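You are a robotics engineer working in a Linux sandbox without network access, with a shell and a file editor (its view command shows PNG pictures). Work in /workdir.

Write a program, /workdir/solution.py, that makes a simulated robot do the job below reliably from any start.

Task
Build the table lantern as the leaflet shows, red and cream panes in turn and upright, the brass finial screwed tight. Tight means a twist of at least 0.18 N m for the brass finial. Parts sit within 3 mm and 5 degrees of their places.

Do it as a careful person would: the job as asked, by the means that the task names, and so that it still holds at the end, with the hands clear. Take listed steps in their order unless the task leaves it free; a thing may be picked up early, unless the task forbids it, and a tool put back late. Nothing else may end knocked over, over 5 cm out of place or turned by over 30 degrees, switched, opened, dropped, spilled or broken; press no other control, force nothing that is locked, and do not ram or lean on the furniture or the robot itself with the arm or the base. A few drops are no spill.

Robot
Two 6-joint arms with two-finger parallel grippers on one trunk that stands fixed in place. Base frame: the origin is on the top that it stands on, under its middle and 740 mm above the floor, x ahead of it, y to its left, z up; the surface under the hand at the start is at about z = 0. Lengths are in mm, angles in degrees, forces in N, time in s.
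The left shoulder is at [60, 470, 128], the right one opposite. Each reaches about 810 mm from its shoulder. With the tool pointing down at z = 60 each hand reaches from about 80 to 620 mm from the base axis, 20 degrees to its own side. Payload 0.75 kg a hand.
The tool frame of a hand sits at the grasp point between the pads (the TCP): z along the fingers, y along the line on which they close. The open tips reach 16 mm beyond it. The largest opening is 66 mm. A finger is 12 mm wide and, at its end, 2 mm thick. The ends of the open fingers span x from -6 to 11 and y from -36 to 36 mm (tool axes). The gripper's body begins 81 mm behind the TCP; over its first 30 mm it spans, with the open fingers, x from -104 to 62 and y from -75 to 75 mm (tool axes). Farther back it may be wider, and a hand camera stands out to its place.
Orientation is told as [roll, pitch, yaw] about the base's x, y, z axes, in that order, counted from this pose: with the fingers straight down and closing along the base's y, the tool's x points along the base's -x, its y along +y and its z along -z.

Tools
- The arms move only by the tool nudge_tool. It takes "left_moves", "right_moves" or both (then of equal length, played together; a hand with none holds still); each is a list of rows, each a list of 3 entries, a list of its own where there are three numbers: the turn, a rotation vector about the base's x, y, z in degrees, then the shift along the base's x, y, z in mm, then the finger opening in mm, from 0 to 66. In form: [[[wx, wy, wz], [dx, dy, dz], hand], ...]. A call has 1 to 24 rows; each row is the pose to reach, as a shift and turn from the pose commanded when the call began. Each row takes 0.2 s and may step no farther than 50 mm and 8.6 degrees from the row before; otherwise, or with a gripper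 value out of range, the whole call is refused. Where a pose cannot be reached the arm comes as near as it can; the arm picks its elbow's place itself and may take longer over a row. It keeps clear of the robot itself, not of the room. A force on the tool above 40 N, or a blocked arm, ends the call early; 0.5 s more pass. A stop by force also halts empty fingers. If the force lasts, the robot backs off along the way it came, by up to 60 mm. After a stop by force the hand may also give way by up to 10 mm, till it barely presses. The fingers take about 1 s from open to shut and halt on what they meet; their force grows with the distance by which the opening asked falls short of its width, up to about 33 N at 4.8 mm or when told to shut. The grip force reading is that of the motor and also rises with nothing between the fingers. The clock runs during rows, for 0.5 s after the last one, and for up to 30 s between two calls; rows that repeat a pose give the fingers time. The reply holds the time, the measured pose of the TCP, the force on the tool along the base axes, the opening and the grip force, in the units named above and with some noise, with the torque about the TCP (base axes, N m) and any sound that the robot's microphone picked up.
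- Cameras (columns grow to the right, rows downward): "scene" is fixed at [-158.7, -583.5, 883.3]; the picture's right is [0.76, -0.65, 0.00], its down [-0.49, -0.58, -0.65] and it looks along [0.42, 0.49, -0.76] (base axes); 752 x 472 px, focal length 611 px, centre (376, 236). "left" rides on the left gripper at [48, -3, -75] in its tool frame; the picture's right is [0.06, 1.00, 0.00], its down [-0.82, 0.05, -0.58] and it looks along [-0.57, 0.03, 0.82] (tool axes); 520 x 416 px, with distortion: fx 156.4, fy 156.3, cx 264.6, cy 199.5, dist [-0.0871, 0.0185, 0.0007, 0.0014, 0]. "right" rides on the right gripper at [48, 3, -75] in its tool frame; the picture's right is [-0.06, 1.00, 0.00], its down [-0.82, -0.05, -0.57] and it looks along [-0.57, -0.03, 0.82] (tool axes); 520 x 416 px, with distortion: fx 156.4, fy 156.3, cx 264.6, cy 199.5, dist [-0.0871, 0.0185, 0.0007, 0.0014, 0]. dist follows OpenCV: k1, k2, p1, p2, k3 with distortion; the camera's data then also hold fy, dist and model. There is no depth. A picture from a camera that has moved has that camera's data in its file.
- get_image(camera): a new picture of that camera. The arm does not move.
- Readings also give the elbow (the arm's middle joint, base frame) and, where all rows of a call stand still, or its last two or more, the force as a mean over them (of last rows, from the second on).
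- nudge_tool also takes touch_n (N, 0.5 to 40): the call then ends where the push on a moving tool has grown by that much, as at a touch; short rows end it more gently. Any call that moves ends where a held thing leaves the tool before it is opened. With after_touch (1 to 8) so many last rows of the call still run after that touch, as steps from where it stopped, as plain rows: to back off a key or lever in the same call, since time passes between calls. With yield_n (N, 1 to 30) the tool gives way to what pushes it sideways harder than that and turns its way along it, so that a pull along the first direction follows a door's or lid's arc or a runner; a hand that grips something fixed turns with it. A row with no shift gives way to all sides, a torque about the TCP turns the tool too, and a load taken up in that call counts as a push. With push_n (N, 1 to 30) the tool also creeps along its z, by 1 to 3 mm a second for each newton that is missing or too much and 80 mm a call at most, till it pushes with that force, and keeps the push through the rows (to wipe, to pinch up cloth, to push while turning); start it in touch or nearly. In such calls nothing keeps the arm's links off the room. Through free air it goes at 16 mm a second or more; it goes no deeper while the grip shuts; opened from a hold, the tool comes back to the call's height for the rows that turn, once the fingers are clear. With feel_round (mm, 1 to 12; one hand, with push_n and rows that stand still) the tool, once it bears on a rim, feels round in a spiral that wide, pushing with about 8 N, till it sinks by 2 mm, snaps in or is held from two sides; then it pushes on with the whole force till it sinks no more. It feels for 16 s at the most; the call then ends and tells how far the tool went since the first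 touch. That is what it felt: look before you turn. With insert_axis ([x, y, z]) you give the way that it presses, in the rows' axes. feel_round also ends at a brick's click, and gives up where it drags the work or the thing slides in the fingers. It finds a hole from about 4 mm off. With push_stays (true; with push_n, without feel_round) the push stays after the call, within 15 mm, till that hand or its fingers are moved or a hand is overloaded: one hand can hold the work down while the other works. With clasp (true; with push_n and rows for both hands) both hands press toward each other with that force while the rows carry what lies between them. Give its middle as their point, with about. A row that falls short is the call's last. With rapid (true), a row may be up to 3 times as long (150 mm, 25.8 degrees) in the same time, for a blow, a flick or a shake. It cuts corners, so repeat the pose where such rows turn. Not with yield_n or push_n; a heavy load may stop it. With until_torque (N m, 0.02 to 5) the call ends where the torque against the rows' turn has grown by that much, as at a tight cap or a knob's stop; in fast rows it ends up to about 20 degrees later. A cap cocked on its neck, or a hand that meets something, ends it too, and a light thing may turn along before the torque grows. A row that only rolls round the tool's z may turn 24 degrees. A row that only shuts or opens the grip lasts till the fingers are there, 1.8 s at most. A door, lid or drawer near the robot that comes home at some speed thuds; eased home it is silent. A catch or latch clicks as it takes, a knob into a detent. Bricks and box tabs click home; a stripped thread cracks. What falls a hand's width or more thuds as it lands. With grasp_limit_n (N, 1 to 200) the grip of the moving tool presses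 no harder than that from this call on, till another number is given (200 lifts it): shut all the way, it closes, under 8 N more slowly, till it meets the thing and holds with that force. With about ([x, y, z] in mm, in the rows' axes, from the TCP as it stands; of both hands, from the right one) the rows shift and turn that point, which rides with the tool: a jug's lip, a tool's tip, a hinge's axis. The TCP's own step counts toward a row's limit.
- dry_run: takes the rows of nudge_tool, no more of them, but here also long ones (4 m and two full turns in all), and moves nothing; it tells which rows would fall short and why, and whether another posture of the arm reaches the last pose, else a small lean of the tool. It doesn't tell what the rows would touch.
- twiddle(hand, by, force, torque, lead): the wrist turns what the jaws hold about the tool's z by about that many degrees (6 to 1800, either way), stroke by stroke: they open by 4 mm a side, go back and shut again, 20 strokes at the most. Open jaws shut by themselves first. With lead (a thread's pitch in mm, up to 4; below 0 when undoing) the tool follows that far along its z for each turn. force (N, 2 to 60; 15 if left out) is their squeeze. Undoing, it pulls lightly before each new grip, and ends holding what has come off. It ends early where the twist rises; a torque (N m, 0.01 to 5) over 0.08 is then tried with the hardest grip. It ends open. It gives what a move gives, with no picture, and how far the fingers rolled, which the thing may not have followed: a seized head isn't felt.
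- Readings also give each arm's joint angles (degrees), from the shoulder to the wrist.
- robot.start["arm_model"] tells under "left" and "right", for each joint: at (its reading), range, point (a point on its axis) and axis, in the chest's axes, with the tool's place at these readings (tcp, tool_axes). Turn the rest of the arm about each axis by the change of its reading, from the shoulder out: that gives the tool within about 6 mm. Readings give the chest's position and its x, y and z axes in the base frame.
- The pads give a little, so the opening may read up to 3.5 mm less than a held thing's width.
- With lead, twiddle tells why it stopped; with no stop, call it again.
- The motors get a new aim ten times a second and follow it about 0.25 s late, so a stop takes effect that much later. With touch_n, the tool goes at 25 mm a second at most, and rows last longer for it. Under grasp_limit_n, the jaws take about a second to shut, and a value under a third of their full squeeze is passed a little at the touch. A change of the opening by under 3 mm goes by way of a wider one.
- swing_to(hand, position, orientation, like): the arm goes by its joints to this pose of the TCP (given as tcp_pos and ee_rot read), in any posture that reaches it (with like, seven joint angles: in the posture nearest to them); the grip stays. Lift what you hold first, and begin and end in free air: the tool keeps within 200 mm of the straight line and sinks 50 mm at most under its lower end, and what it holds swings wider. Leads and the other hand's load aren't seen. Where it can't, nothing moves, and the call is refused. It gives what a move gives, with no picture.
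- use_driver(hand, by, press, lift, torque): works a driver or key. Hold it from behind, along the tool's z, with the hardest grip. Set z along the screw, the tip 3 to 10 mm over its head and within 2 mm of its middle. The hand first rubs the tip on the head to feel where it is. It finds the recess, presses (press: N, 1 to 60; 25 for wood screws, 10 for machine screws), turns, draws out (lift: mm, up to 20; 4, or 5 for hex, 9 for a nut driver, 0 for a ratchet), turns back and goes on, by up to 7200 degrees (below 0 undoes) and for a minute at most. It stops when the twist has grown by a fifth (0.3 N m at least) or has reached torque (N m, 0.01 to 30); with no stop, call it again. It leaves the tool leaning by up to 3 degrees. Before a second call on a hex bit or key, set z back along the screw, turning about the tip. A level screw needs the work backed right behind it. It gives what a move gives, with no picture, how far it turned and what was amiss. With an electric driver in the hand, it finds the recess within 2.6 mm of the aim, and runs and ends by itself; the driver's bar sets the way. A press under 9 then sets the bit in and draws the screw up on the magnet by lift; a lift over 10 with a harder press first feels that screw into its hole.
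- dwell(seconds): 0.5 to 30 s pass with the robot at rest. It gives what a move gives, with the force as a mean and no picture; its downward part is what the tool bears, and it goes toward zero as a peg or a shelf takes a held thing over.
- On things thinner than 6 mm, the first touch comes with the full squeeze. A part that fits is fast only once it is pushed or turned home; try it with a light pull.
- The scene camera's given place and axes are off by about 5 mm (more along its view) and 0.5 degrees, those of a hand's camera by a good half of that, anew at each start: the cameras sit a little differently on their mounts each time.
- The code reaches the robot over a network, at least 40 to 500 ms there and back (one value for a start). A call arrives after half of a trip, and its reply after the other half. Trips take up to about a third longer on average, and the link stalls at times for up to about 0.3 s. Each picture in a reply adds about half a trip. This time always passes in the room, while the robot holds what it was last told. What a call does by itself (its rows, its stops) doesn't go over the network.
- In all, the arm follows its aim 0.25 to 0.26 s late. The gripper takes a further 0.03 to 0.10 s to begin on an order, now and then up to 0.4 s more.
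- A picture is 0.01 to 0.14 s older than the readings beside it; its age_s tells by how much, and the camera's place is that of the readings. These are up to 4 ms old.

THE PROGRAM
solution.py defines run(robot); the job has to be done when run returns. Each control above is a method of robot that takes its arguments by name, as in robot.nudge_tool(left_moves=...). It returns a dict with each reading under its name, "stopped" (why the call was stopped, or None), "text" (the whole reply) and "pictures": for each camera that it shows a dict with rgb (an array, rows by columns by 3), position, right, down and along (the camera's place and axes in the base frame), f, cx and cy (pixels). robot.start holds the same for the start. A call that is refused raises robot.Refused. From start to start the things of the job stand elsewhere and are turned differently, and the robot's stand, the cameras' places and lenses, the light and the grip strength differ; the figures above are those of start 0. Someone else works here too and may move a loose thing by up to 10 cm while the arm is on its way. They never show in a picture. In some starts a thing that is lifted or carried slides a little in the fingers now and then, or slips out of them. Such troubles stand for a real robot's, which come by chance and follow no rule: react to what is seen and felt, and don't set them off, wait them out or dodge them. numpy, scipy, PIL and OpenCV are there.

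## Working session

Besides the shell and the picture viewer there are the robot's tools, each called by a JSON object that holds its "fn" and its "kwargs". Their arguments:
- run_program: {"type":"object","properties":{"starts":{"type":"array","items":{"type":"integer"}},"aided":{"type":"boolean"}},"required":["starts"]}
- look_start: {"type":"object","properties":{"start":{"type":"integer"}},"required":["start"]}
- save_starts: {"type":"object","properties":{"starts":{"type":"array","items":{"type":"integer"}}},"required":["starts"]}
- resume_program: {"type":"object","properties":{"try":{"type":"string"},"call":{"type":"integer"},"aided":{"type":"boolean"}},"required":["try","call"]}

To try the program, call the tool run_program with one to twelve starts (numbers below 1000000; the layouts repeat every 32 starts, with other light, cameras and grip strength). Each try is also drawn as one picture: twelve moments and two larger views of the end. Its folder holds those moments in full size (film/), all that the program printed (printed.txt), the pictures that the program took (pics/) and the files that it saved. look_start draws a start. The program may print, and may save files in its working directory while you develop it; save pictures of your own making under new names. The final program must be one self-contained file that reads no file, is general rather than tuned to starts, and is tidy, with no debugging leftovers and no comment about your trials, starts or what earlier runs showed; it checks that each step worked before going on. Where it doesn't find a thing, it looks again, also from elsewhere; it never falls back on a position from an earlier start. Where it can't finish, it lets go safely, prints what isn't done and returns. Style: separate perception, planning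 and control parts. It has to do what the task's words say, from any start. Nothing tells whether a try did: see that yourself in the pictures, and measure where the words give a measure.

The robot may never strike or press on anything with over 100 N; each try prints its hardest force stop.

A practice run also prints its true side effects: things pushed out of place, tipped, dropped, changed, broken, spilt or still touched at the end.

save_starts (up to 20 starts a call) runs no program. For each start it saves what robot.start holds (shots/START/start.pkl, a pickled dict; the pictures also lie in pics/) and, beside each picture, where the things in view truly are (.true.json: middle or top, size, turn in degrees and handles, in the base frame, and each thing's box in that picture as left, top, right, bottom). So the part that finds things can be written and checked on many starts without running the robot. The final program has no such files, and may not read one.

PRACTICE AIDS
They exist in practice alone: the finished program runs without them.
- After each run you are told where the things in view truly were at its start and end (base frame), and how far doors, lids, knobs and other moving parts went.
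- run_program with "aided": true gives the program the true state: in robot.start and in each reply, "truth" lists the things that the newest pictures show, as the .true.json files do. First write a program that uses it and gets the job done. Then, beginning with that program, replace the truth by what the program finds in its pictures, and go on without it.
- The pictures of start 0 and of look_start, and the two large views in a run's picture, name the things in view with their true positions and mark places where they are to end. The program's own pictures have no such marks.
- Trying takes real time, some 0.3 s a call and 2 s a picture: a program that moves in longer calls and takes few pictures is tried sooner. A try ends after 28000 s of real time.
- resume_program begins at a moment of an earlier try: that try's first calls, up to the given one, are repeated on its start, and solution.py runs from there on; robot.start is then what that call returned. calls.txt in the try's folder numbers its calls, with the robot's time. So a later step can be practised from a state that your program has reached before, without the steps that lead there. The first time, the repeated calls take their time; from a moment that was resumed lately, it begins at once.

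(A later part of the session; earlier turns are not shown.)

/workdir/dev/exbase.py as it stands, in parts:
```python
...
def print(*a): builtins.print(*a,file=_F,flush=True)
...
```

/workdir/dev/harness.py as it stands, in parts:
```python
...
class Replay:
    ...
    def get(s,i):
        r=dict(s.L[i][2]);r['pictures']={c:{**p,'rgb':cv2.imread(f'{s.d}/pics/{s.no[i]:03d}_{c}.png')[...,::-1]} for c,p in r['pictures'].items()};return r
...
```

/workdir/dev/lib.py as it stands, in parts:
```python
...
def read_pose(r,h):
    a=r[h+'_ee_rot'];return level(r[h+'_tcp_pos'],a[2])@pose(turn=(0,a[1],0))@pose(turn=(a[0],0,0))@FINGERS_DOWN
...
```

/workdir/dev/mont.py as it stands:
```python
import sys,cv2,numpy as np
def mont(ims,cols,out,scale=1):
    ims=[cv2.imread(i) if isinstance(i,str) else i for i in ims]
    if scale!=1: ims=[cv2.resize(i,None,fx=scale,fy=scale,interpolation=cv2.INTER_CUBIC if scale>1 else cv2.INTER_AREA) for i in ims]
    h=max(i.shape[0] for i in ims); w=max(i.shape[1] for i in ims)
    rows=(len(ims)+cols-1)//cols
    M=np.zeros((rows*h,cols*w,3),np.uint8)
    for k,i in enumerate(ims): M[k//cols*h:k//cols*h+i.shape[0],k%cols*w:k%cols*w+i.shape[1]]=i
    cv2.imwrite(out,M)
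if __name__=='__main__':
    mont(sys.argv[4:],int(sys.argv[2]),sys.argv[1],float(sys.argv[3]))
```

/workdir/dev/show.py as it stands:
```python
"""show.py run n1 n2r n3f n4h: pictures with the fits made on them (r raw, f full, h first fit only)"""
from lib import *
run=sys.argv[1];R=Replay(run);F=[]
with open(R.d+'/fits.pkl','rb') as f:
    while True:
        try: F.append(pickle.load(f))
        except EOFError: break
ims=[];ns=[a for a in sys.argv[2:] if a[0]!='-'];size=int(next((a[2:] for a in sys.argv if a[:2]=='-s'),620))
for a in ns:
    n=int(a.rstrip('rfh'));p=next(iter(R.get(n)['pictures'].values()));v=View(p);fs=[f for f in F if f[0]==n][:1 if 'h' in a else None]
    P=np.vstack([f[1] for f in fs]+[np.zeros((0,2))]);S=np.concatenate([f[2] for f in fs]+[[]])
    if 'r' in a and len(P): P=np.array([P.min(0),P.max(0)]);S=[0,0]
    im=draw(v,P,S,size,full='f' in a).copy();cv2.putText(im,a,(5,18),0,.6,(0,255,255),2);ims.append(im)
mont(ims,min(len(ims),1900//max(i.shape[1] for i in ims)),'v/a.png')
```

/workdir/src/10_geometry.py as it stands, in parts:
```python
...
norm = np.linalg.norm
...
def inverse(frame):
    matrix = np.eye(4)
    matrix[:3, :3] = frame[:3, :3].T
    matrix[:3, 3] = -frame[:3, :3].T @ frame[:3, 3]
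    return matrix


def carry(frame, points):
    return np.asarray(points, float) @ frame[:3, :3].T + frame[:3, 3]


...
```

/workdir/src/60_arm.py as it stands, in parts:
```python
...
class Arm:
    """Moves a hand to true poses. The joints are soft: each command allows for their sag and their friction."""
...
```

View /workdir/v/a.png

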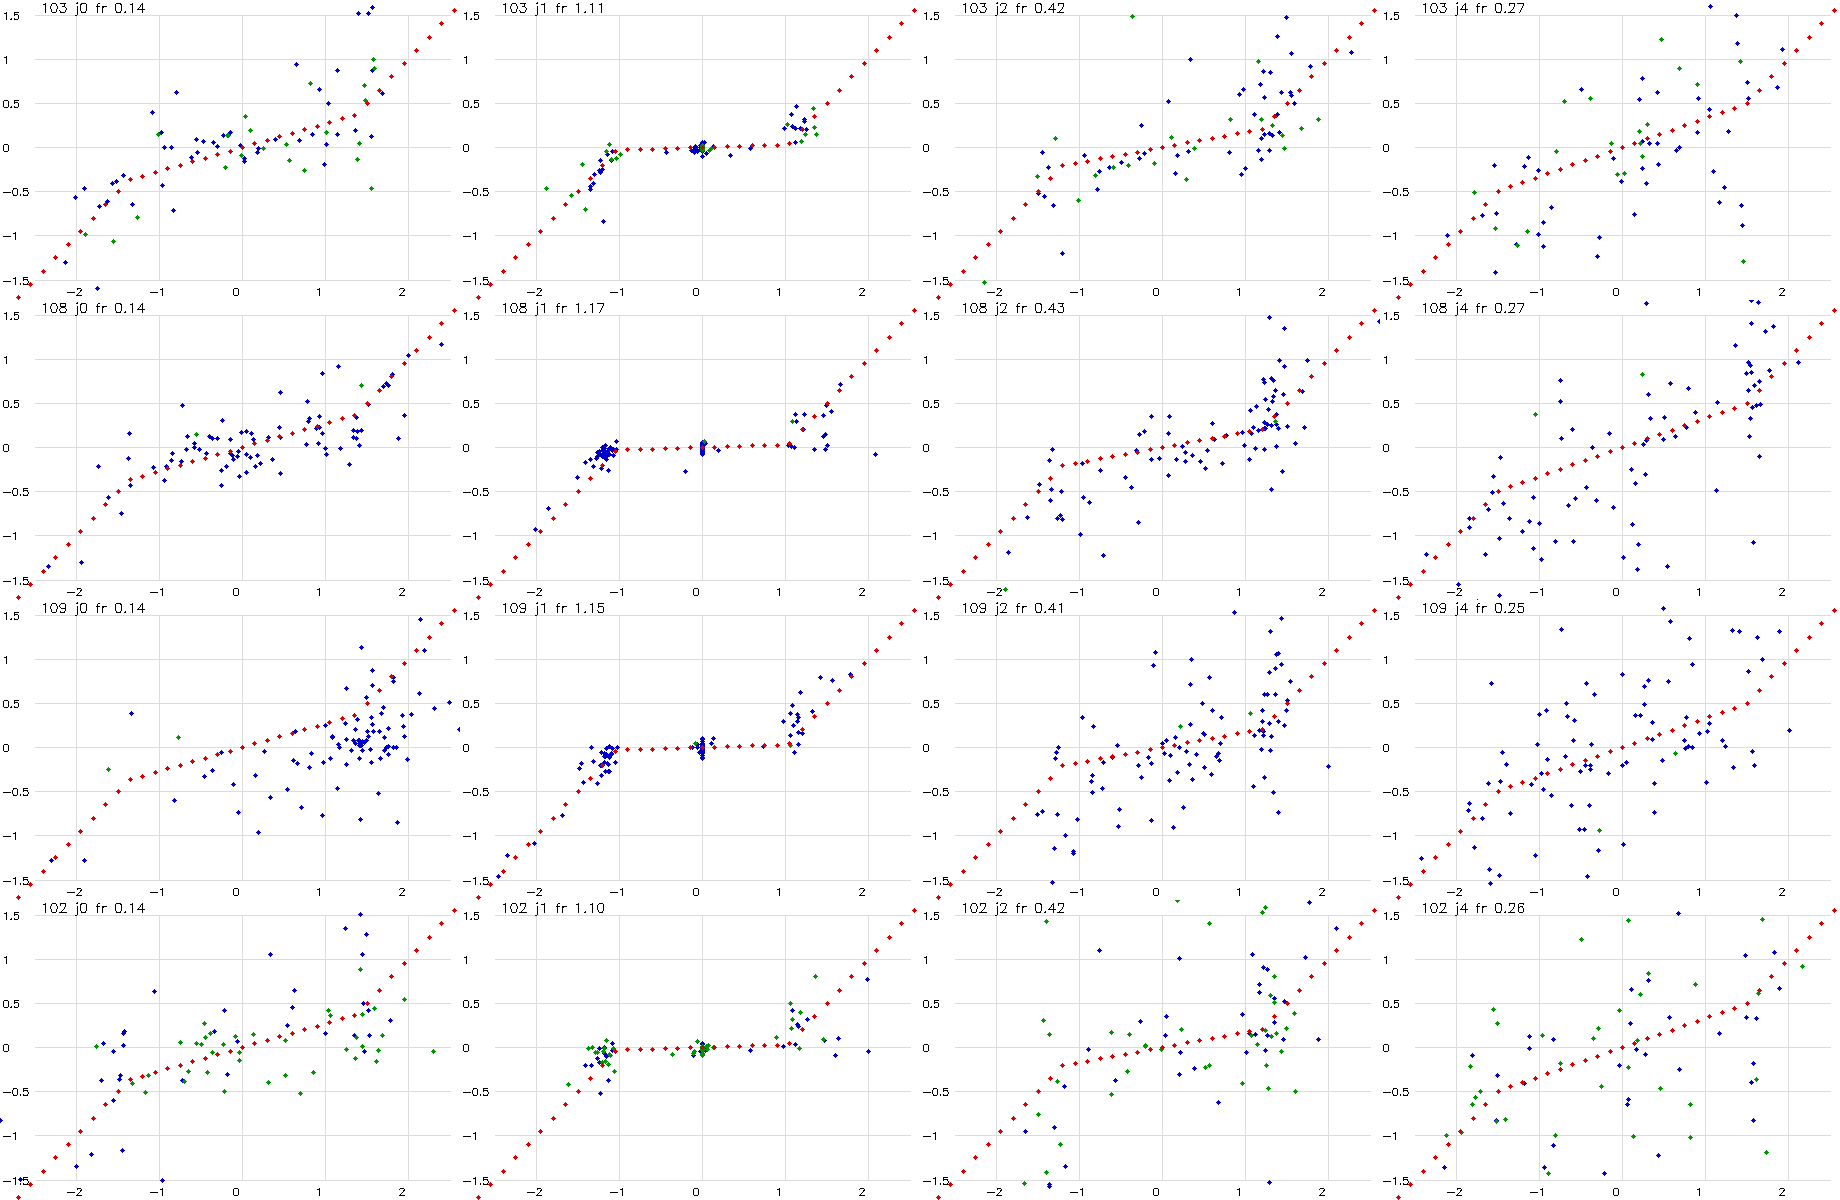

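```bash
cd /workdir/dev; cat > inch3.py <<'E'
from lib import *
D=pickle.load(open('/workdir/v/inch.pkl','rb'))
A=[];B=[];prev=[]
for run,CC in D.items():
  for h in('left','right'):
    C=[c for c in CC if c['inch'] and not 40<c['w']<45 and c['h']==h];R=[]
    for c in C:
        d=c['c'][3]-c['rest'];m=np.sign(d)*np.maximum(abs(d)*Arm.CREEP,abs(d)-c['fr']);r=c['q1']-c['q0']-m
        if abs(m).max()<1: R.append(r);A.append(np.r_[d/c['fr'],1]);B.append(r);prev.append(np.mean(R[-4:-1],0) if len(R)>1 else np.zeros(6))
    if len(R)>5: print(run,h,len(R),np.mean(R,0),np.std(R,0))
A=np.array(A);B=np.array(B);prev=np.array(prev)
print(np.linalg.lstsq(A,B,rcond=None)[0].T);
s=abs(A[:,1])>.5;print('shoulder driven',B[s].std(0),'not',B[~s].std(0))
print('autocorr',[np.corrcoef(prev[:,j],B[:,j])[0,1].round(2) for j in range(6)])
print(np.corrcoef(B.T))
R=np.array([c['q1']-c['q0'] for CC in D.values() for c in CC if c['dip'] and (c['q1']-c['q0'])[1]>0]);print('dip',R.mean(0),R.std(0))
R=np.array([c['q1']-c['q0'] for CC in D.values() for c in CC if c['n']==1 and abs(c['c'][1]-c['c'][0]).max()<.01]);print('grip',R.mean(0),R.std(0))
E
python inch3.py; sed -n '/ADD pane/,$p' ../runs/016_start107/out.txt | grep "ADD\|TAP\|TRUE\|SEATED" | cut -c1-160 | sed -n '22,60p'
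```

```text
016_start101 left 36 [ 0.01  0.03 -0.05 -0.04  0.02  0.07] [0.03 0.1  0.18 0.1  0.13 0.13]
016_start101 right 32 [-0.    0.03 -0.06  0.    0.07  0.01] [0.05 0.08 0.17 0.1  0.13 0.13]
016_start102 left 39 [ 0.03 -0.01 -0.05 -0.05 -0.03  0.02] [0.11 0.17 0.3  0.09 0.23 0.2 ]
016_start102 right 41 [-0.03  0.07  0.02  0.05 -0.03 -0.03] [0.06 0.19 0.35 0.1  0.25 0.15]
016_start103 left 48 [ 0.02  0.    0.02 -0.06 -0.04  0.03] [0.06 0.11 0.16 0.09 0.16 0.14]
016_start103 right 21 [-0.01 -0.01  0.02  0.01 -0.01 -0.02] [0.05 0.15 0.24 0.07 0.19 0.17]
016_start104 left 58 [-0.04  0.03 -0.06  0.01  0.02 -0.06] [0.07 0.1  0.14 0.08 0.16 0.13]
016_start104 right 21 [ 0.02 -0.02  0.14 -0.02 -0.12 -0.05] [0.09 0.06 0.17 0.09 0.19 0.13]
016_start105 left 47 [-0.03 -0.02  0.07 -0.03 -0.05 -0.02] [0.11 0.1  0.27 0.08 0.2  0.2 ]
016_start105 right 39 [ 0.    0.05 -0.05  0.01  0.02 -0.02] [0.05 0.14 0.22 0.08 0.21 0.13]
016_start106 left 53 [ 0.01  0.01 -0.01 -0.06  0.    0.02] [0.05 0.11 0.17 0.09 0.17 0.1 ]
016_start106 right 32 [-0.03  0.03  0.03  0.02 -0.03 -0.04] [0.04 0.11 0.14 0.09 0.18 0.12]
016_start107 left 34 [ 0.04  0.06 -0.17 -0.03  0.1   0.01] [0.11 0.16 0.18 0.09 0.14 0.21]
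016_start107 right 39 [-0.05  0.08 -0.23 -0.02  0.23  0.12] [0.07 0.18 0.46 0.1  0.31 0.16]
016_start108 left 86 [-0.01  0.04 -0.03 -0.01 -0.04  0.01] [0.08 0.14 0.16 0.09 0.2  0.16]
016_start109 left 91 [-0.06  0.03 -0.02 -0.01  0.01 -0.1 ] [0.07 0.13 0.22 0.08 0.18 0.13]
016_start27 left 66 [-0.03 -0.05  0.05  0.02 -0.05 -0.04] [0.07 0.12 0.15 0.18 0.16 0.21]
[[-0.02  0.01 -0.    0.    0.   -0.   -0.01]
 [ 0.   -0.02  0.01 -0.    0.   -0.    0.02]
 [-0.   -0.    0.03 -0.01  0.02  0.   -0.02]
 [ 0.    0.    0.   -0.   -0.    0.   -0.01]
 [ 0.01  0.04  0.03  0.01  0.01 -0.01 -0.02]
 [-0.03  0.   -0.    0.01 -0.   -0.    0.  ]]
shoulder driven [0.08 0.18 0.27 0.11 0.23 0.17] not [0.08 0.05 0.2  0.12 0.18 0.16]
autocorr [np.float64(0.3), np.float64(0.18), np.float64(0.23), np.float64(0.09), np.float64(0.31), np.float64(0.22)]
[[ 1.   -0.07  0.05 -0.31 -0.06  0.53]
 [-0.07  1.   -0.41  0.01  0.32 -0.04]
 [ 0.05 -0.41  1.    0.02 -0.7  -0.03]
 [-0.31  0.01  0.02  1.   -0.06 -0.52]
 [-0.06  0.32 -0.7  -0.06  1.    0.07]
 [ 0.53 -0.04 -0.03 -0.52  0.07  1.  ]]
dip [-0.01  0.71  0.28 -0.01 -0.47  0.01] [0.09 0.36 0.86 0.13 1.07 0.16]
grip [-0.   -0.01 -0.01  0.    0.    0.  ] [0.08 0.03 0.08 0.13 0.12 0.16]
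#340 t736 SEATED pane [ 0.29 -0.14 -0.14  1.15  0.35 -0.42]
#340 t736   TRUE [205.0, -63.0, 62.0] [10.0, 114.0] tilt 0 yaw -30.0 mine [209.88 -61.03  62.54] 150.16
#344 t742   TRUE [205.0, -63.0, 62.0] [10.0, 114.0] tilt 0 yaw -30.0 mine [209.94 -61.43  62.69] 150.29
#344 t742 ADD pane [  84.7  -193.09] [208.93  43.86] right 1.58 10.0
#358 t772 TAP pane [0. 0.] [-0.1   0.7  16.53] [-0.58 -1.67  6.91] [-0.97  0.16  0.22 -0.17 -0.41  6.84]
#358 t772   TRUE [204.0, 43.0, 69.0] [17.0, 122.0] tilt 1 yaw -150.0 mine [208.64  44.61  69.19] 30.29
#360 t776 SEATED pane [ 0.07 -0.22 -0.05  0.34  0.78 -0.62]
#360 t776   TRUE [204.0, 42.0, 62.0] [10.0, 114.0] tilt 1 yaw -150.0 mine [209.2   44.96  62.03] 30.03
#364 t782   TRUE [205.0, 42.0, 62.0] [10.0, 114.0] tilt 0 yaw -150.0 mine [208.93  43.88  62.36] 29.77
#364 t782 ADD pane [ 208.49 -181.3 ] [269.72  43.85] right 2.86 0.0
#385 t830 TAP pane [0. 0.] [-1.7  -0.82 14.31] [-2.01 -0.75 13.98] [-0.2   0.49  0.71 -2.2  -0.57 14.01]
#385 t830   TRUE [258.0, 42.0, 79.0] [24.0, 133.0] tilt 9 yaw -29.0 mine [268.4   43.16  76.17] 151.21
#395 t851 TAP pane [ 1.05 -0.59] [-0.04  1.64 21.58] [-1.26 -0.4  14.57] [-0.61  0.21  0.79 -0.89 -0.59 14.38]
#395 t851   TRUE [260.0, 42.0, 78.0] [24.0, 133.0] tilt 8 yaw -29.0 mine [269.56  43.58  76.65] 151.25
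#405 t871 TAP pane [-1.05  0.59] [-1.74 -0.03 13.71] [-2.03 -0.51 13.51] [-0.44  0.19  0.38 -1.82 -0.49 13.33]
#405 t871   TRUE [260.0, 42.0, 78.0] [24.0, 131.0] tilt 6 yaw -29.0 mine [268.7   43.52  75.75] 151.0
#415 t892 TAP pane [0.59 1.05] [ 1.6   1.12 15.89] [ 1.66  2.01 12.45] [-0.54 -0.01  0.25  1.65  2.16 12.15]
#415 t892   TRUE [267.0, 46.0, 76.0] [24.0, 129.0] tilt 2 yaw -30.0 mine [272.28  46.39  74.7 ] 150.64
#420 t902 TAP pane [-0.59 -1.05] [-0.38 -0.48 17.49] [-0.41 -1.97 10.03] [-0.66 -0.2  -0.07  0.86 -2.38 10.2 ]
#420 t902   TRUE [265.0, 42.0, 74.0] [22.0, 126.0] tilt 1 yaw -30.0 mine [270.71  42.44  72.57] 150.4
#422 t906 SEATED pane [ 0.08 -0.16  0.25  0.45 -0.83 -1.99]
#422 t906   TRUE [266.0, 42.0, 63.0] [10.0, 115.0] tilt 1 yaw -30.0 mine [270.88  43.07  60.78] 150.35
#426 t912   TRUE [266.0, 42.0, 62.0] [10.0, 114.0] tilt 0 yaw -30.0 mine [270.2   43.45  62.13] 149.78
#426 t912 ADD crown frame [396.79 329.87] [239.79  -9.19] left 1.0 10.0
#442 t960 ADD crown frame [329.54 353.41] [240.2   -8.52] left 0.99 10.0
#460 t1003 TAP crown frame [0. 0.] [ 0.04 -0.09 11.98] [ 0.15 -0.27  5.3 ] [ 0.64  0.21 -0.1   0.18 -0.05  5.25]
#460 t1003   TRUE [235.0, -11.0, 149.0] [119.0, 179.0] tilt 0 yaw -150.0 mine [240.39  -8.94 148.69] -29.82
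#462 t1006 SEATED crown frame [-0.22 -0.03 -0.18 -0.15 -0.9   0.7 ]
#462 t1006   TRUE [235.0, -11.0, 144.0] [115.0, 173.0] tilt 0 yaw -150.0 mine [239.94  -9.36 144.15] -29.9
#466 t1012   TRUE [235.0, -10.0, 144.0] [115.0, 173.0] tilt 0 yaw -150.0 mine [240.09  -8.98 143.95] -29.92
#466 t1012 ADD roof [ 413.61 -186.82] [240.11  -8.87] right 1.09 0.0
#492 t1075 TAP roof [0. 0.] [-0.14  0.19 10.13] [-0.4  -0.2   4.81] [-0.79  0.23  0.14 -0.26  0.21  4.73]
#492 t1075   TRUE [235.0, -10.0, 146.0] [123.0, 169.0] tilt 1 yaw -30.0 mine [240.11  -8.1  146.24] 90.34
#494 t1079 SEATED roof [ 0.28 -0.21  0.18 -0.02  1.3   0.3 ]
#494 t1079   TRUE [236.0, -9.0, 142.0] [120.0, 163.0] tilt 0 yaw -30.0 mine [240.19  -7.41 141.82] 90.38
#498 t1084   TRUE [235.0, -9.0, 141.0] [120.0, 163.0] tilt 0 yaw -30.0 mine [240.24  -8.01 141.61] 90.52
#498 t1084 ADD finial [400.61 183.66] [240.18  -7.98] left 1.71 0.0
#515 t1126 TAP finial [0. 0.] [ 0.12 -0.07 12.04] [ 0.67 -0.78  6.33] [ 0.15 -0.11 -0.03  0.11 -0.64  5.15]
#517 t1129 SEATED finial [-0.94 -0.15  0.16  0.23 -0.89  5.1 ]
```

```bash
cd /workdir; sed -n '/^#364 t782 ADD/,/^#385 t830 TAP/p' runs/016_start107/out.txt | cut -c1-170; cat dev/slips.py | cut -c1-220; python - <<'E'
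import pickle,numpy as np
d='/workdir/runs/016_start107';L=[]
with open(d+'/log.pkl','rb') as f:
    while True:
        try: L.append(pickle.load(f))
        except EOFError: break
for i in range(368,386):
    n,k,r=L[i]
    if n=='nudge_tool':
        p=np.array(r['right_tcp_pos']);T=[t for t in r['truth'] if 'pane' in t['name']];t=min(T,key=lambda t:np.linalg.norm(t['centre']-p))
        print(i,p,r['right_width'],t['centre'],t['tilt'],t['yaw'],t['foot_top_z'],r['right_joint angles'])
E
```

```text
#364 t782 ADD pane [ 208.49 -181.3 ] [269.72  43.85] right 2.86 0.0
#365 t789 went right [ 206.   -178.46  141.79] [ 0.18  0.03 -0.03 -0.69  0.5   0.16]
#366 t789 track pane rack 0.58 92 [-0.18  0.05  0.2   0.96 -0.79 -0.84]
#366 t789   own pane 0.62 60 [ 0.09  0.07 -0.12 -0.02  0.17 -0.05]
#368 t793 track pane rack 0.58 79 [ 0.12  0.04 -0.04  0.25  0.16  0.06]
#368 t793   own pane 0.73 43 [ 0.08 -0.32 -0.07  0.05  0.13  0.04]
#368 t793   settle [ 0.25  0.27  0.02  0.16 -0.44] -0.22
#369 t795 GRASP pane [-0.09 -0.34 -0.02  0.53  0.15  0.19] width 4.0
#370 t798 LIFT pane right [-0.08 -0.07 -0.14  0.56  1.12  0.22] [ 0.06 -0.24  0.32 -0.1  -0.13  0.23] [ 0.   -5.6  -4.87 -0.    0.11 -0.  ]
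#371 t798 held pane [0.53 0.59 0.59 0.63] 28 [-0.   -0.03 -0.05  0.02 -0.03 -0.02]
#373 t806 went right [257.27  30.75 143.28] [ 0.02 -0.18  0.23  0.7  -0.07  2.5 ]
#374 t806 held pane [0.15 0.25 0.34 0.54] 28 [-0.   -0.   -0.    0.   -0.01  0.01]
#374 t806 track base 0.46 547 [ 0.1  -0.4   0.48  0.5  -0.74 -0.01]
#374 t806   own base 0.48 102 [ 0.01  0.01  0.04  0.13 -0.1  -0.03]
#376 t811 held pane [0.09 0.17 0.29 0.24] 14 [-0.   -0.   -0.02  0.01 -0.    0.  ]
#376 t811 track base 0.42 467 [ 0.1  -0.01 -0.01  0.1   0.04 -0.07]
#376 t811   own base 0.5 85 [ 0.01  0.03  0.07  0.26 -0.02 -0.02]
#376 t811   settle [ 0.83 -0.03 -0.16 -1.93  2.99] -1.72
#377 t814   settle [ 0.41  0.11 -0.15 -1.37  2.01] -0.74
#378 t816   settle [ 0.17 -0.02 -0.35 -0.48 -0.36] -4.29
#379 t818   settle [ 0.48 -0.35 -0.34  1.32  1.  ] 2.16
#380 t820   settle [ 0.32 -0.25 -0.34  1.45  1.24] 2.07
#381 t823   settle [ 0.32 -0.25 -0.34  1.75  1.24] 2.07
#382 t825   settle [ 0.15 -0.14 -0.34  1.56  0.94] 2.08
#385 t830 held pane [0.13 0.27 0.25 0.27] 18 [-0.    0.   -0.    0.01  0.    0.01]
#385 t830 track base 0.43 444 [-0.05 -0.22  0.01  0.08  0.17 -0.23]
#385 t830   own base 0.5 84 [ 0.01  0.02 -0.06  0.22 -0.13 -0.02]
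#385 t830 TAP pane [0. 0.] [-1.7  -0.82 14.31] [-2.01 -0.75 13.98] [-0.2   0.49  0.71 -2.2  -0.57 14.01]
"""true pose of the held thing in the (calibrated) tool frame, per grip"""
from lib import *
for run in sys.argv[1:]:
    R=Replay(run);job=job_at(R);held={};print(run)
    for n,(name,k,r) in enumerate(R.L):
        if 'left_width' in r: last=r
        for a in job.arms:
            h=a.hand
            if h+'_moves' in k:
                shut=k[h+'_moves'][-1][2]==0
                if shut and h not in held: held[h]=dict(n=n,rows=[],f=r[h+'_grasp_force'],w=r[h+'_width'])
                if not shut and h in held or (n==len(R.L)-1 and h in held):
                    H=held.pop(h)
                    if H['rows']:
                        A=np.array([x[1] for x in H['rows']]);print(' ',H['n'],h[0],H['rows'][0][0][-5:],H['f'],H['w'],A[0].round(1),'d',*[(x-A[0]).round(0).astype(int) for x in A[1:4]])
            if name=='get_image' and k['camera']==h and h in held and r.get('truth'):
                a._read(last);T=a.tool;t=min(r['truth'],key=lambda t:norm((t['centre']-T[:3,3])*(1,1,.2)))
                held[h]['rows'].append((t['name'],np.r_[carry(inverse(T),t['centre']),t['tilt']]))
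369 [ 203.8 -183.6  107.9] 4.0 [205.0, -184.0, 58.0] 0 -51.0 [6.0, 110.0] [63.2, -1.6, 0.0, 115.5, 0.2, 67.6, -62.6]
370 [ 204.3 -182.5  138.1] 4.0 [206.0, -183.0, 88.0] 0 -52.0 [36.0, 140.0] [63.3, -3.3, 0.0, 111.4, 0.1, 73.5, -62.4]
372 [243.9 -21.3 248.4] 4.0 [248.0, -14.0, 199.0] 7 -35.0 [147.0, 252.0] [67.8, 22.8, 0.0, 54.5, -0.2, 96.7, -74.7]
373 [255.2  25.7 147.3] 4.0 [250.0, 31.0, 99.0] 13 -30.0 [42.0, 156.0] [68.6, 40.2, 0.0, 44.5, -0.2, 96.9, -78.8]
375 [264.6  38.9 132.6] 4.4 [260.0, 41.0, 85.0] 11 -30.0 [29.0, 140.0] [68.3, 45.5, 0.0, 37.5, -0.6, 98.4, -79.7]
377 [264.3  39.2 130.3] 4.8 [260.0, 41.0, 82.0] 11 -30.0 [26.0, 138.0] [68.3, 45.2, 0.0, 38.6, -0.5, 97.5, -79.6]
378 [263.6  41.1 133.9] 4.8 [260.0, 43.0, 86.0] 11 -29.0 [30.0, 141.0] [68.4, 45.2, 0.0, 37.9, -0.4, 97.6, -79.7]
379 [262.4  40.3 127.4] 4.6 [259.0, 42.0, 79.0] 10 -29.0 [24.0, 134.0] [68.4, 46.0, 0.0, 37.6, -0.2, 98.2, -79.6]
380 [262.1  39.8 127.5] 4.4 [259.0, 41.0, 79.0] 9 -29.0 [24.0, 134.0] [68.4, 45.3, 0.0, 38.9, -0.2, 97.4, -79.6]
381 [261.8  39.8 127.5] 4.4 [259.0, 41.0, 79.0] 9 -29.0 [24.0, 134.0] [68.4, 45.2, 0.0, 39.0, -0.2, 97.3, -79.6]
382 [261.8  39.8 127.5] 4.4 [259.0, 42.0, 79.0] 9 -29.0 [24.0, 134.0] [68.5, 45.1, 0.0, 39.3, -0.2, 97.0, -79.6]
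383 [261.7  39.6 127.4] 4.4 [259.0, 41.0, 79.0] 9 -29.0 [24.0, 134.0] [68.4, 44.8, 0.0, 39.7, -0.1, 96.7, -79.6]
384 [261.5  40.2 127.1] 4.4 [258.0, 42.0, 79.0] 9 -29.0 [24.0, 133.0] [68.5, 45.4, 0.0, 38.8, -0.1, 97.3, -79.9]
```

```bash
cd /workdir/dev; sed -n '/^def job_at/,$p' lib.py | cut -c1-220; cat > slips2.py <<'E'
"""true pose of the held thing in the read tool frame; prints grips where it changed"""
from lib import *
tot=0
for d in sorted(glob.glob('/workdir/runs/'+sys.argv[1]+'*')):
    run=d.split('/')[-1];R=Replay(run);held={};g=0
    for n,(name,k,r) in enumerate(R.L):
        for h in('left','right'):
            if h+'_moves' in k:
                shut=k[h+'_moves'][-1][2]==0;T=read_pose(r,h)
                if shut:
                    H=held.setdefault(h,[]);c=[t for t in r.get('truth') or [] if norm((t['centre']-T[:3,3])[:2])<35 and (not H or t['name']==H[0][0])]
                    if c:
                        t=min(c,key=lambda t:norm(carry(inverse(T),t['centre'])-(H[0][2][:3] if H else (0,0,30))));H.append((t['name'],n,np.r_[carry(inverse(T),t['centre']),t['tilt']]))
                elif h in held:
                    H=held.pop(h)
                    if len(H)>3:
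                        g+=1;A=np.array([x[2] for x in H]);dv=A-A[0]
                        if norm(np.median(dv[-4:-1],0)[:3])>2.2: print(' ',run,H[0][1],h[0],H[0][0][-5:],*[f'{x[1]}:{d.round(0).astype(int)}' for x,d in zip(H[1:6],dv[1:6])])
    print(run,g,'grips')
E
python slips2.py 016; python show.py 016_start107 371h 374h 374rh 350h 352h -s450 2>&1 | tail -1; grep "held pane" ../runs/016_start107/out.txt | cut -c1-60 | head -30 | tail -8
```

```text
def job_at(R,n=1e9):
    ks=sorted(int(f[2:-4]) for f in os.listdir(R.d) if f.startswith('ck'));k=max([k for k in ks if k<=n] or ks[:1]);return restore(f'{R.d}/ck{k}.pkl',None)[0]
def view_at(R,job,n):
    h,p=next(iter(R.get(n)['pictures'].items()));v=View(p);a=job.arms[h=='right']
    a._read(next(l[2] for l in R.L[n::-1] if 'left_width' in l[2]));return a._place(v)
def survey(run,cal=True):
    R=Replay(run);job=job_at(R,0);V=[]
    for a in job.arms:
        if not cal: a.calibration.errors[:]=0
    for n,h,q in pickle.load(open(R.d+'/survey.pkl','rb')):
        a=job.arms[h=='right'];v=View(R.get(n)['pictures'][h]);a.calibration.mask_fingers(v,66);v.pose=a.calibration.camera(q);v.n=n;V.append(v)
    n=0
    return job,V,View(R.get(n)['pictures']['scene'])
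KN={k.name:k for k in list(globals().values()) if isinstance(k,Kind)}
class Holder: pass
def noted(run):
    """(n, view, bench, held thing) for each look"""
    R=Replay(run);job=job_at(R,0)
    with open(R.d+'/views.pkl','rb') as f:
        while True:
            try: n,P,clear,T=pickle.load(f)
            except EOFError: return
            def view(n=n,P=P,clear=clear):
                v=View(next(iter(R.get(n)['pictures'].values())));v.pose=P;v.clear=np.unpackbits(clear).reshape(v.clear.shape)>0;return v
            b=Bench([a.chain.shoulder for a in job.arms]);held=None
            for k,F,h in T:
                t=Thing(KN[k],F);b.things.append(t)
                if h: held=t;t.holder=Holder();t.holder.frame=P@inverse(job.arms[h=='right'].calibration.mount);t.seat=inverse(t.holder.frame)@F
            yield n,view,b,held
  016_start101 75 l andle 76:[ 0  0 -1  0] 78:[ 5 -3  0  0] 80:[ 5 -4  0  0] 82:[ 4 -4  0  1] 84:[ 5 -4  0  0]
  016_start101 96 r shade 97:[ 0  0 -1  0] 99:[3 1 0 0] 100:[4 3 1 0] 102:[4 3 1 0] 104:[5 3 1 0]
  016_start101 119 l  post 120:[-1  0  1  0] 122:[-2 -1  0  0] 124:[-1 -1 -1  0] 126:[-2 -2 -1  0] 127:[-2 -2 -1  0]
  016_start101 144 l  post 145:[0 1 0 0] 147:[-3 -2  0  1] 149:[-2 -2  0  0] 151:[-2 -2 -1  1] 153:[-1 -3  0  1]
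  016_start101 163 l  post 164:[0 1 0 0] 166:[-2  0  0  0] 167:[-2 -1 -1  0] 169:[-3 -1 -1  0] 171:[-3 -1 -1  0]
  016_start101 209 l  post 210:[0 1 1 0] 212:[-3  0  0  3] 213:[-5 -1 -1  0] 215:[-5 -1 -1  0] 217:[-4 -1 -1  0]
  016_start101 231 l  post 232:[0 0 1 0] 234:[-1  0  0  7] 235:[-2 -1  0  0] 237:[-2 -1  0  0] 239:[-2 -1  0  0]
  016_start101 261 r  pane 262:[ 0  1 -1  0] 264:[-3  1  1  0] 266:[-3  2  1  0] 268:[-3  0  1  0] 269:[-3  1  0  0]
  016_start101 283 r  pane 284:[0 0 0 0] 286:[2 3 0 0] 288:[2 3 1 0] 290:[2 3 1 0] 291:[2 4 0 0]
  016_start101 305 r  pane 306:[ 0 -1  0  0] 308:[-4 -2  1  3] 309:[-5 -2  1  0] 311:[-5 -2  1  1] 313:[-4 -2  0  0]
  016_start101 331 r  pane 332:[ 1 -1  0  0] 334:[-8  0  0  0] 335:[-10   3   0   0] 337:[-9  3  0  0] 339:[-10   3   0   0]
  016_start101 354 r  pane 355:[-1 -1  0  0] 357:[2 4 1 3] 358:[2 5 1 1] 360:[2 5 1 0] 362:[2 5 1 0]
  016_start101 382 r  pane 383:[0 0 0 0] 385:[-7 -2 -1  1] 386:[-10   1   0   1] 388:[-9  1  0  0] 390:[-10   1   0   0]
  016_start101 411 l frame 412:[0 0 0 0] 414:[-3  1  0  0] 416:[-4  0  0  0] 418:[-3  1  0  0] 419:[-4  1  0  0]
  016_start101 490 l frame 492:[  0   0 -18   0] 494:[ -1   0 -18   0] 495:[ -1   1 -25   0] 497:[ -1   0 -25   0] 499:[  0   0 -25   0]
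016_start101 17 grips
  016_start102 72 r andle 73:[1 0 0 0] 75:[-4  3  0  4] 76:[-4  6 -1  0] 78:[-4  6 -1  0] 80:[-5  6 -1  0]
  016_start102 93 r shade 94:[0 0 0 0] 96:[2 4 0 0] 97:[2 6 0 0] 99:[3 7 0 0] 101:[3 6 0 1]
  016_start102 116 l  post 117:[0 0 0 0] 119:[-3  1  1  0] 121:[-2  1  0  0] 123:[-3  2  0  0] 124:[-3  2  0  1]
  016_start102 138 l  post 139:[-1  1  0  0] 141:[-4  4  1  1] 143:[-4  4  0  0] 145:[-3  4  0  0] 146:[-3  4  1  0]
  016_start102 164 l  post 165:[0 0 0 0] 167:[ 5 -8  1  0] 169:[ 5 -8  1  0] 171:[ 4 -8  0  0] 172:[ 4 -8  0  0]
  016_start102 193 l  post 194:[-1  0  1  0] 196:[5 1 0 0] 198:[5 1 1 0] 200:[5 1 1 0] 201:[5 0 1 1]
  016_start102 215 l  post 216:[0 0 0 0] 218:[-1  5  1  2] 219:[-2  6  1  1] 221:[-2  6  1  0] 223:[-2  6  2  0]
  016_start102 269 r  pane 270:[ 0  0 -1  0] 272:[-1  2  0  1] 274:[-1  2  0  1] 276:[-2  3  0  1] 277:[-1  3  0  1]
  016_start102 316 r  pane 317:[-1  0  0  0] 319:[3 3 0 0] 320:[3 4 0 0] 322:[4 4 0 0] 324:[4 4 0 0]
  016_start102 339 r  pane 340:[1 0 0 0] 342:[-1 -4  0  0] 343:[ 0 -6  0  0] 345:[ 0 -6  0  0] 347:[ 0 -6  0  0]
  016_start102 362 r  pane 363:[0 0 1 0] 365:[ 2  5 -1  2] 366:[ 5  7 -1  1] 368:[ 5  7 -1  1] 370:[ 6  6 -1  1]
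  016_start102 387 r  pane 388:[ 0  1 -1  0] 390:[ 0 -5  1  5] 391:[ 1 -7  1  0] 393:[ 2 -7  1  0] 395:[ 1 -6  1  0]
  016_start102 422 l frame 423:[0 0 0 0] 425:[3 1 0 0] 426:[8 0 0 0] 428:[7 0 0 0] 430:[7 0 0 0]
  016_start102 451 r  roof 452:[0 0 0 0] 454:[-1  1  0  1] 455:[-3  4  0  0] 457:[-2  3  0  0] 459:[-2  3  0  0]
  016_start102 480 r frame 482:[  2   1 -17   0] 484:[  2   1 -16   0] 485:[  1   1 -16   0] 486:[  0   0 -24   0] 488:[  1   1 -24   0]
016_start102 17 grips
  016_start103 263 r  pane 264:[ 1 -1 -1  0] 266:[-5 -5  1  0] 267:[-6 -5  1  0] 269:[-7 -6  1  1] 271:[-7 -5  0  0]
  016_start103 284 r  pane 285:[0 0 0 0] 287:[ 0 -4  0  1] 289:[ 1 -3  0  0] 291:[ 1 -3  0  0] 292:[ 0 -3  0  1]
  016_start103 304 r  pane 305:[0 0 0 0] 307:[-3 -7  1  1] 308:[-6 -9  1  0] 310:[-6 -8  0  0] 312:[-7 -8  1  0]
  016_start103 330 r  pane 331:[ 1  0 -1  1] 333:[-8 -8  0  0] 334:[-14  -4   1   0] 336:[-14  -5   1   0] 338:[-14  -5   1   0]
  016_start103 378 r  pane 379:[1 0 0 0] 381:[-9 -6  1  5] 382:[-15  -4   1   1] 384:[-14  -4   1   0] 386:[-14  -4   0   1]
  016_start103 434 r  roof 435:[0 0 0 0] 437:[1 0 0 0] 438:[ 1 -1  1  0] 440:[ 2 -1  0  0] 442:[ 2 -1  0  0]
016_start103 17 grips
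  016_start104 99 l andle 100:[0 1 0 0] 102:[ 6 -5 -1  0] 103:[  2 -10  -2   1] 105:[ 2 -9 -2  1] 107:[  2 -10  -2   0]
  016_start104 119 l shade 120:[-1  1 -1  0] 122:[-4 -2 -1  0] 124:[-5 -2 -2  0] 126:[-4 -2 -2  1] 127:[-4 -2 -2  0]
  016_start104 145 l  post 146:[ 0  1 -1  0] 148:[-3 -3 -1  1] 149:[-4 -3 -2  0] 151:[-5 -4 -2  0] 153:[-4 -4 -2  0]
  016_start104 173 l  post 174:[0 1 0 0] 176:[-6 -4 -2  0] 177:[-10  -1  -3   0] 179:[-11  -1  -2   1] 181:[-11  -1  -2   1]
  016_start104 194 l  post 195:[-1  0 -1  0] 197:[-5 -1 -1  0] 199:[-5 -2 -1  0] 201:[-5 -2 -1  1] 203:[-4 -1 -1  0]
  016_start104 213 l  post 214:[1 1 0 0] 216:[-2 -4 -1  0] 218:[-1 -4 -1  0] 220:[-1 -4 -1  1] 221:[-1 -4 -1  1]
  016_start104 236 l  post 237:[0 0 0 0] 239:[-2 -6 -2  0] 240:[-3 -7 -2  1] 242:[-3 -7 -1  0] 244:[-3 -7 -1  0]
  016_start104 262 l  post 263:[1 0 0 0] 265:[ 2 -4 -1 -1] 266:[ 0 -6 -1 -1] 268:[ 0 -6 -1 -1] 270:[ 1 -6 -1 -1]
  016_start104 289 r  pane 290:[ 0 -1  0  1] 292:[ 6  7 -1  1] 293:[ 9  8 -2  0] 295:[ 9  9 -2  0] 297:[ 9  8 -2  0]
  016_start104 316 r  pane 317:[ 0 -1  0  0] 319:[15 13  1  0] 320:[26 11  0  0] 322:[26 11  0  0] 324:[26 11  0  0]
  016_start104 344 r  pane 345:[-1  0  0  0] 347:[-5  2  1 -1] 348:[-4  2  1 -1] 350:[-3  1  1 -1] 352:[-4  2  1  0]
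  016_start104 372 l  pane 373:[0 0 0 1] 375:[-2  8  1  1] 376:[-2 11  3  1] 378:[-2 12  2  1] 380:[-2 12  2  1]
  016_start104 396 l  pane 397:[1 0 0 0] 399:[2 3 1 1] 400:[2 3 2 0] 402:[1 3 2 0] 404:[1 4 2 1]
  016_start104 419 l  pane 420:[0 0 0 0] 422:[11 -3 -1  2] 423:[15 -3 -2  0] 425:[15 -3 -1  0] 427:[15 -3 -1  0]
  016_start104 448 l frame 449:[0 0 0 0] 451:[-4 -5 -2  0] 453:[-4 -5 -2  0] 455:[-5 -5 -2  1] 456:[-4 -6 -2  1]
  016_start104 481 r  roof 482:[0 0 0 0] 484:[-3  2  0  0] 485:[-4  4  1  0] 487:[-4  5  1  0] 489:[-4  4  1  0]
  016_start104 509 l frame 511:[  5   2 -15   0] 513:[  4   3 -15   0] 514:[  5   2 -14   0] 515:[  3   3 -16   0] 516:[  5   2 -24   0]
016_start104 17 grips
  016_start105 93 r shade 94:[1 0 0 0] 96:[1 1 0 0] 97:[2 1 0 0] 99:[1 1 0 0] 101:[2 1 0 1]
  016_start105 211 l  post 212:[ 0  1  0 -1] 214:[1 0 1 5] 215:[ 2  1  2 -1] 217:[2 2 2 0] 219:[2 1 2 0]
  016_start105 239 l  post 240:[ 1 -1  0  1] 242:[0 0 1 1] 243:[1 1 2 1] 245:[1 0 2 0] 247:[1 1 2 0]
  016_start105 264 r  pane 265:[ 0  0 -1  0] 267:[1 1 0 0] 269:[1 2 0 0] 271:[0 2 0 0] 272:[0 2 0 1]
  016_start105 316 r  pane 317:[0 0 0 0] 319:[ 0  1 -1  3] 320:[ 1  2 -1  0] 322:[ 1  2 -1  0] 324:[ 1  2 -1  0]
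  016_start105 340 r  pane 341:[ 0 -1 -1  0] 343:[2 2 0 0] 344:[3 2 0 0] 346:[3 2 0 0] 348:[ 3  3 -1  0]
  016_start105 392 r  pane 393:[0 0 0 0] 395:[ 4  2 -1  3] 396:[ 4  2 -1  1] 398:[ 5  1 -1  1] 400:[ 5  1 -2  1]
  016_start105 453 r  roof 454:[-1  0  0  0] 456:[ 0  0 -1  0] 457:[ 0  2 -1  0] 459:[ 0  2 -1  0] 461:[-1  2 -2  1]
  016_start105 484 l frame 486:[  1  -1 -14   0] 488:[  1   0 -17   0] 489:[  3   0 -12   0] 490:[  0  -1 -16   0] 491:[  2  -1 -14   0]
016_start105 17 grips
  016_start106 74 l andle 75:[ 0  0 -1  0] 77:[0 2 3 0] 79:[1 3 3 1] 81:[0 3 2 0] 82:[0 3 3 0]
  016_start106 99 r shade 100:[-1  0  0  0] 102:[-2 -4 -1  0] 103:[-3 -6 -2  3] 104:[-3 -7  0  1] 106:[-3 -8 -1  0]
  016_start106 123 l  post 124:[0 1 0 0] 126:[1 0 2 1] 128:[1 1 2 0] 130:[0 1 2 0] 131:[1 1 2 1]
  016_start106 144 l  post 145:[0 0 1 1] 147:[-3  3  3  0] 149:[-2  3  3  0] 151:[-2  3  2  1] 152:[-2  4  3  0]
  016_start106 171 l  post 172:[0 0 0 0] 174:[-1 -1  3  1] 175:[ 2 -1  3  1] 177:[ 2 -1  4  0] 179:[ 3 -1  4  0]
  016_start106 200 l  post 201:[0 0 0 0] 203:[2 0 3 0] 205:[2 1 3 0] 207:[2 0 2 1] 208:[2 1 3 1]
  016_start106 220 l  post 221:[0 0 1 0] 223:[-4  3  2  2] 224:[-5  3  2  0] 226:[-5  3  3  0] 228:[-5  4  2  0]
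  016_start106 248 l  post 249:[0 0 0 0] 251:[-2  1  2  1] 252:[-2  1  4  1] 254:[-2  1  4  0] 256:[-1  1  3  0]
  016_start106 272 r  pane 273:[-1  0 -1  0] 275:[-3 -3  0  1] 277:[-3 -3  1  0] 279:[-4 -3  0  0] 280:[-3 -3  0  0]
  016_start106 293 r  pane 294:[0 0 0 0] 296:[-1 -1  1  0] 297:[ 0 -2  1  0] 299:[ 0 -1  2  0] 301:[ 1 -2  2  0]
  016_start106 343 r  pane 344:[ 0 -1  1  1] 346:[0 1 1 0] 347:[1 3 1 0] 349:[1 3 2 0] 351:[1 2 1 0]
  016_start106 366 r  pane 367:[-1  0  0  0] 369:[-2 -3  1  1] 370:[-3 -5  2  1] 372:[-3 -4  2  1] 374:[-3 -4  3  0]
  016_start106 393 l  pane 394:[ 0 -1  1  0] 396:[-5 -1 -2  1] 397:[-7  0 -1  1] 399:[-6  1 -2  1] 401:[-7  1 -2  0]
  016_start106 420 l frame 421:[ 1 -1  0  0] 423:[1 0 2 0] 424:[3 0 4 1] 426:[4 1 4 0] 428:[3 0 5 1]
  016_start106 450 r  roof 451:[ 0  0 -1  1] 453:[2 1 0 0] 454:[3 1 1 0] 456:[3 1 1 0] 458:[3 0 2 0]
  016_start106 493 l frame 495:[ -1   0 -13   0] 497:[ -2   0 -13   0] 498:[ -1   0 -13   0] 499:[ -1   0 -21   0] 501:[ -1   0 -21   0]
016_start106 17 grips
  016_start107 284 r  pane 285:[ 1 -1  0  0] 287:[1 3 0 0] 288:[3 4 0 0] 290:[3 4 0 1] 292:[3 5 0 0]
  016_start107 306 r  pane 307:[0 0 0 0] 309:[-2  2  0  1] 311:[-1  3  0  1] 313:[-1  2  0  1] 314:[-1  3  0  1]
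  016_start107 349 r  pane 350:[0 0 1 0] 352:[-1  5  0  2] 353:[ 2  5 -1  1] 355:[ 2  6 -1  0] 357:[ 3  6 -1  1]
  016_start107 369 r  pane 370:[0 0 0 0] 372:[ 0 -1  0  7] 373:[-8 -1 -2 13] 375:[-6  2 -2 11] 377:[-6  2 -2 11]
  016_start107 476 r  roof 477:[0 1 0 0] 479:[-2  1  0  0] 480:[-4  0  0  0] 482:[-4  1  1  0] 484:[-3  1  0  1]
  016_start107 509 l frame 511:[  1   2 -16   0] 513:[  0   1 -16   0] 514:[  0   2 -22   0] 516:[  1   2 -22   0] 518:[  1   2 -22   0]
016_start107 17 grips
  016_start108 52 r andle 53:[ 0  1 -1  0] 55:[2 1 1 0] 56:[4 0 1 0] 58:[4 0 0 0] 59:[4 0 1 1]
  016_start108 106 r andle 107:[0 0 0 0] 109:[-3  0  0  0] 110:[-3  0 -1  0] 112:[-3  0 -1  0] 114:[-3  0  0  0]
  016_start108 154 l  post 155:[0 1 1 0] 157:[0 3 1 0] 158:[2 3 1 0] 160:[1 4 1 0] 162:[2 3 1 0]
  016_start108 178 l  post 179:[0 0 0 0] 181:[-2  3  1  0] 182:[-1  5  1  0] 184:[-1  5  2  1] 186:[-2  5  1  0]
  016_start108 202 l  post 203:[-1  0  1  0] 205:[2 4 1 0] 207:[2 3 0 0] 209:[2 4 1 0] 210:[2 4 1 1]
  016_start108 223 l  post 224:[ 0 -1  1  0] 226:[1 3 1 0] 228:[2 3 0 0] 230:[1 3 0 1] 232:[2 3 1 0]
016_start108 8 grips
  016_start109 91 r shade 92:[ 0 -1  0  0] 94:[ 1  0 -1  0] 95:[1 3 0 0] 97:[2 3 0 0] 99:[1 4 0 0]
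  016_start109 145 l  post 146:[0 0 0 0] 148:[ 4  0 -1  0] 150:[ 4  0 -1  0] 152:[ 4  0 -1  1] 153:[ 4  0 -1  0]
  016_start109 196 l  post 197:[ 1 -1 -1  0] 199:[ 0  1 -1  1] 200:[-2  2 -2 -1] 202:[-1  1 -1 -1] 204:[-1  2 -2  0]
  016_start109 223 l  post 224:[-1  0  0  0] 226:[ 1  0 -1  0] 227:[ 2  1 -2 -1] 229:[ 2  1 -2  0] 231:[ 2  1 -2  0]
016_start109 7 grips
  016_start27 72 r shade 73:[-1 -1  0  0] 75:[-4 -2  0  1] 76:[-6 -4  0  0] 78:[-6 -5  0  1] 80:[-5 -5  0  2]
  016_start27 102 l  post 103:[-1  1  0  0] 105:[-2 -3  0  0] 107:[-2 -2  0  0] 109:[-2 -3  1  1] 111:[-1 -3  1  0]
  016_start27 121 l  post 122:[1 0 0 0] 124:[-4 -4  1  0] 126:[-3 -5  1  0] 128:[-4 -4  1  0] 129:[-4 -4  1  0]
  016_start27 167 l  post 168:[1 1 0 0] 170:[ 2 -1  1  0] 171:[ 2 -2  1  0] 173:[ 1 -3  1  0] 175:[ 1 -3  1  0]
  016_start27 194 l  post 195:[1 1 1 0] 197:[-4 -1  1  0] 198:[-5 -2  1  0] 200:[-5 -3  1  0] 202:[-5 -3  1  0]
  016_start27 216 l  post 217:[0 0 0 0] 219:[-1 -3  1 -1] 220:[ 0 -4  1 -1] 222:[-1 -5  1 -1] 224:[-1 -4  1  0]
  016_start27 263 l  pane 264:[1 1 0 0] 266:[0 0 0 1] 267:[ 1 -1  1  0] 269:[ 1 -2  0  0] 271:[ 2 -2  1  0]
  016_start27 285 l  pane 286:[0 0 0 0] 288:[4 5 2 2] 289:[6 5 3 0] 291:[6 4 3 0] 293:[6 5 3 0]
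  016_start27 316 l  pane 317:[1 1 0 0] 319:[ 1 -1 -1  2] 320:[ 3 -2 -1  0] 322:[ 3 -2 -1  0] 324:[ 3 -3 -1  1]
  016_start27 342 l  pane 343:[-1  0  0  1] 345:[0 4 2 1] 346:[1 2 1 0] 348:[1 2 1 0] 350:[1 2 1 0]
  016_start27 367 l  pane 368:[ 0  1 -1  0] 370:[3 7 2 0] 371:[4 6 2 1] 373:[5 5 2 1] 375:[4 6 2 1]
  016_start27 389 l frame 390:[1 0 0 0] 392:[-1  0  0  1] 393:[-2  0 -1  1] 395:[-2 -1  0  1] 397:[-2  0 -1  1]
  016_start27 415 l  roof 416:[0 1 0 1] 418:[-1  3  0  9] 419:[-4  5 -1  1] 421:[-3  4 -1  1] 423:[-3  4  0  1]
016_start27 18 grips
StopIteration
#356 t769 held pane [0.46 0.49 0.42 0.38] 17 [-0.    0.   -0
#358 t772 held pane [0.32 0.34 0.29 0.16] 12 [ 0.   -0.   -0
#360 t776 held pane [0.23 0.24 0.28 0.21] 9 [-0.    0.01 -0.
#371 t798 held pane [0.53 0.59 0.59 0.63] 28 [-0.   -0.03 -0
#374 t806 held pane [0.15 0.25 0.34 0.54] 28 [-0.   -0.   -0
#376 t811 held pane [0.09 0.17 0.29 0.24] 14 [-0.   -0.   -0
#385 t830 held pane [0.13 0.27 0.25 0.27] 18 [-0.    0.   -0
#395 t851 held pane [0.15 0.38 0.26 0.46] 16 [-0.   -0.    0
```

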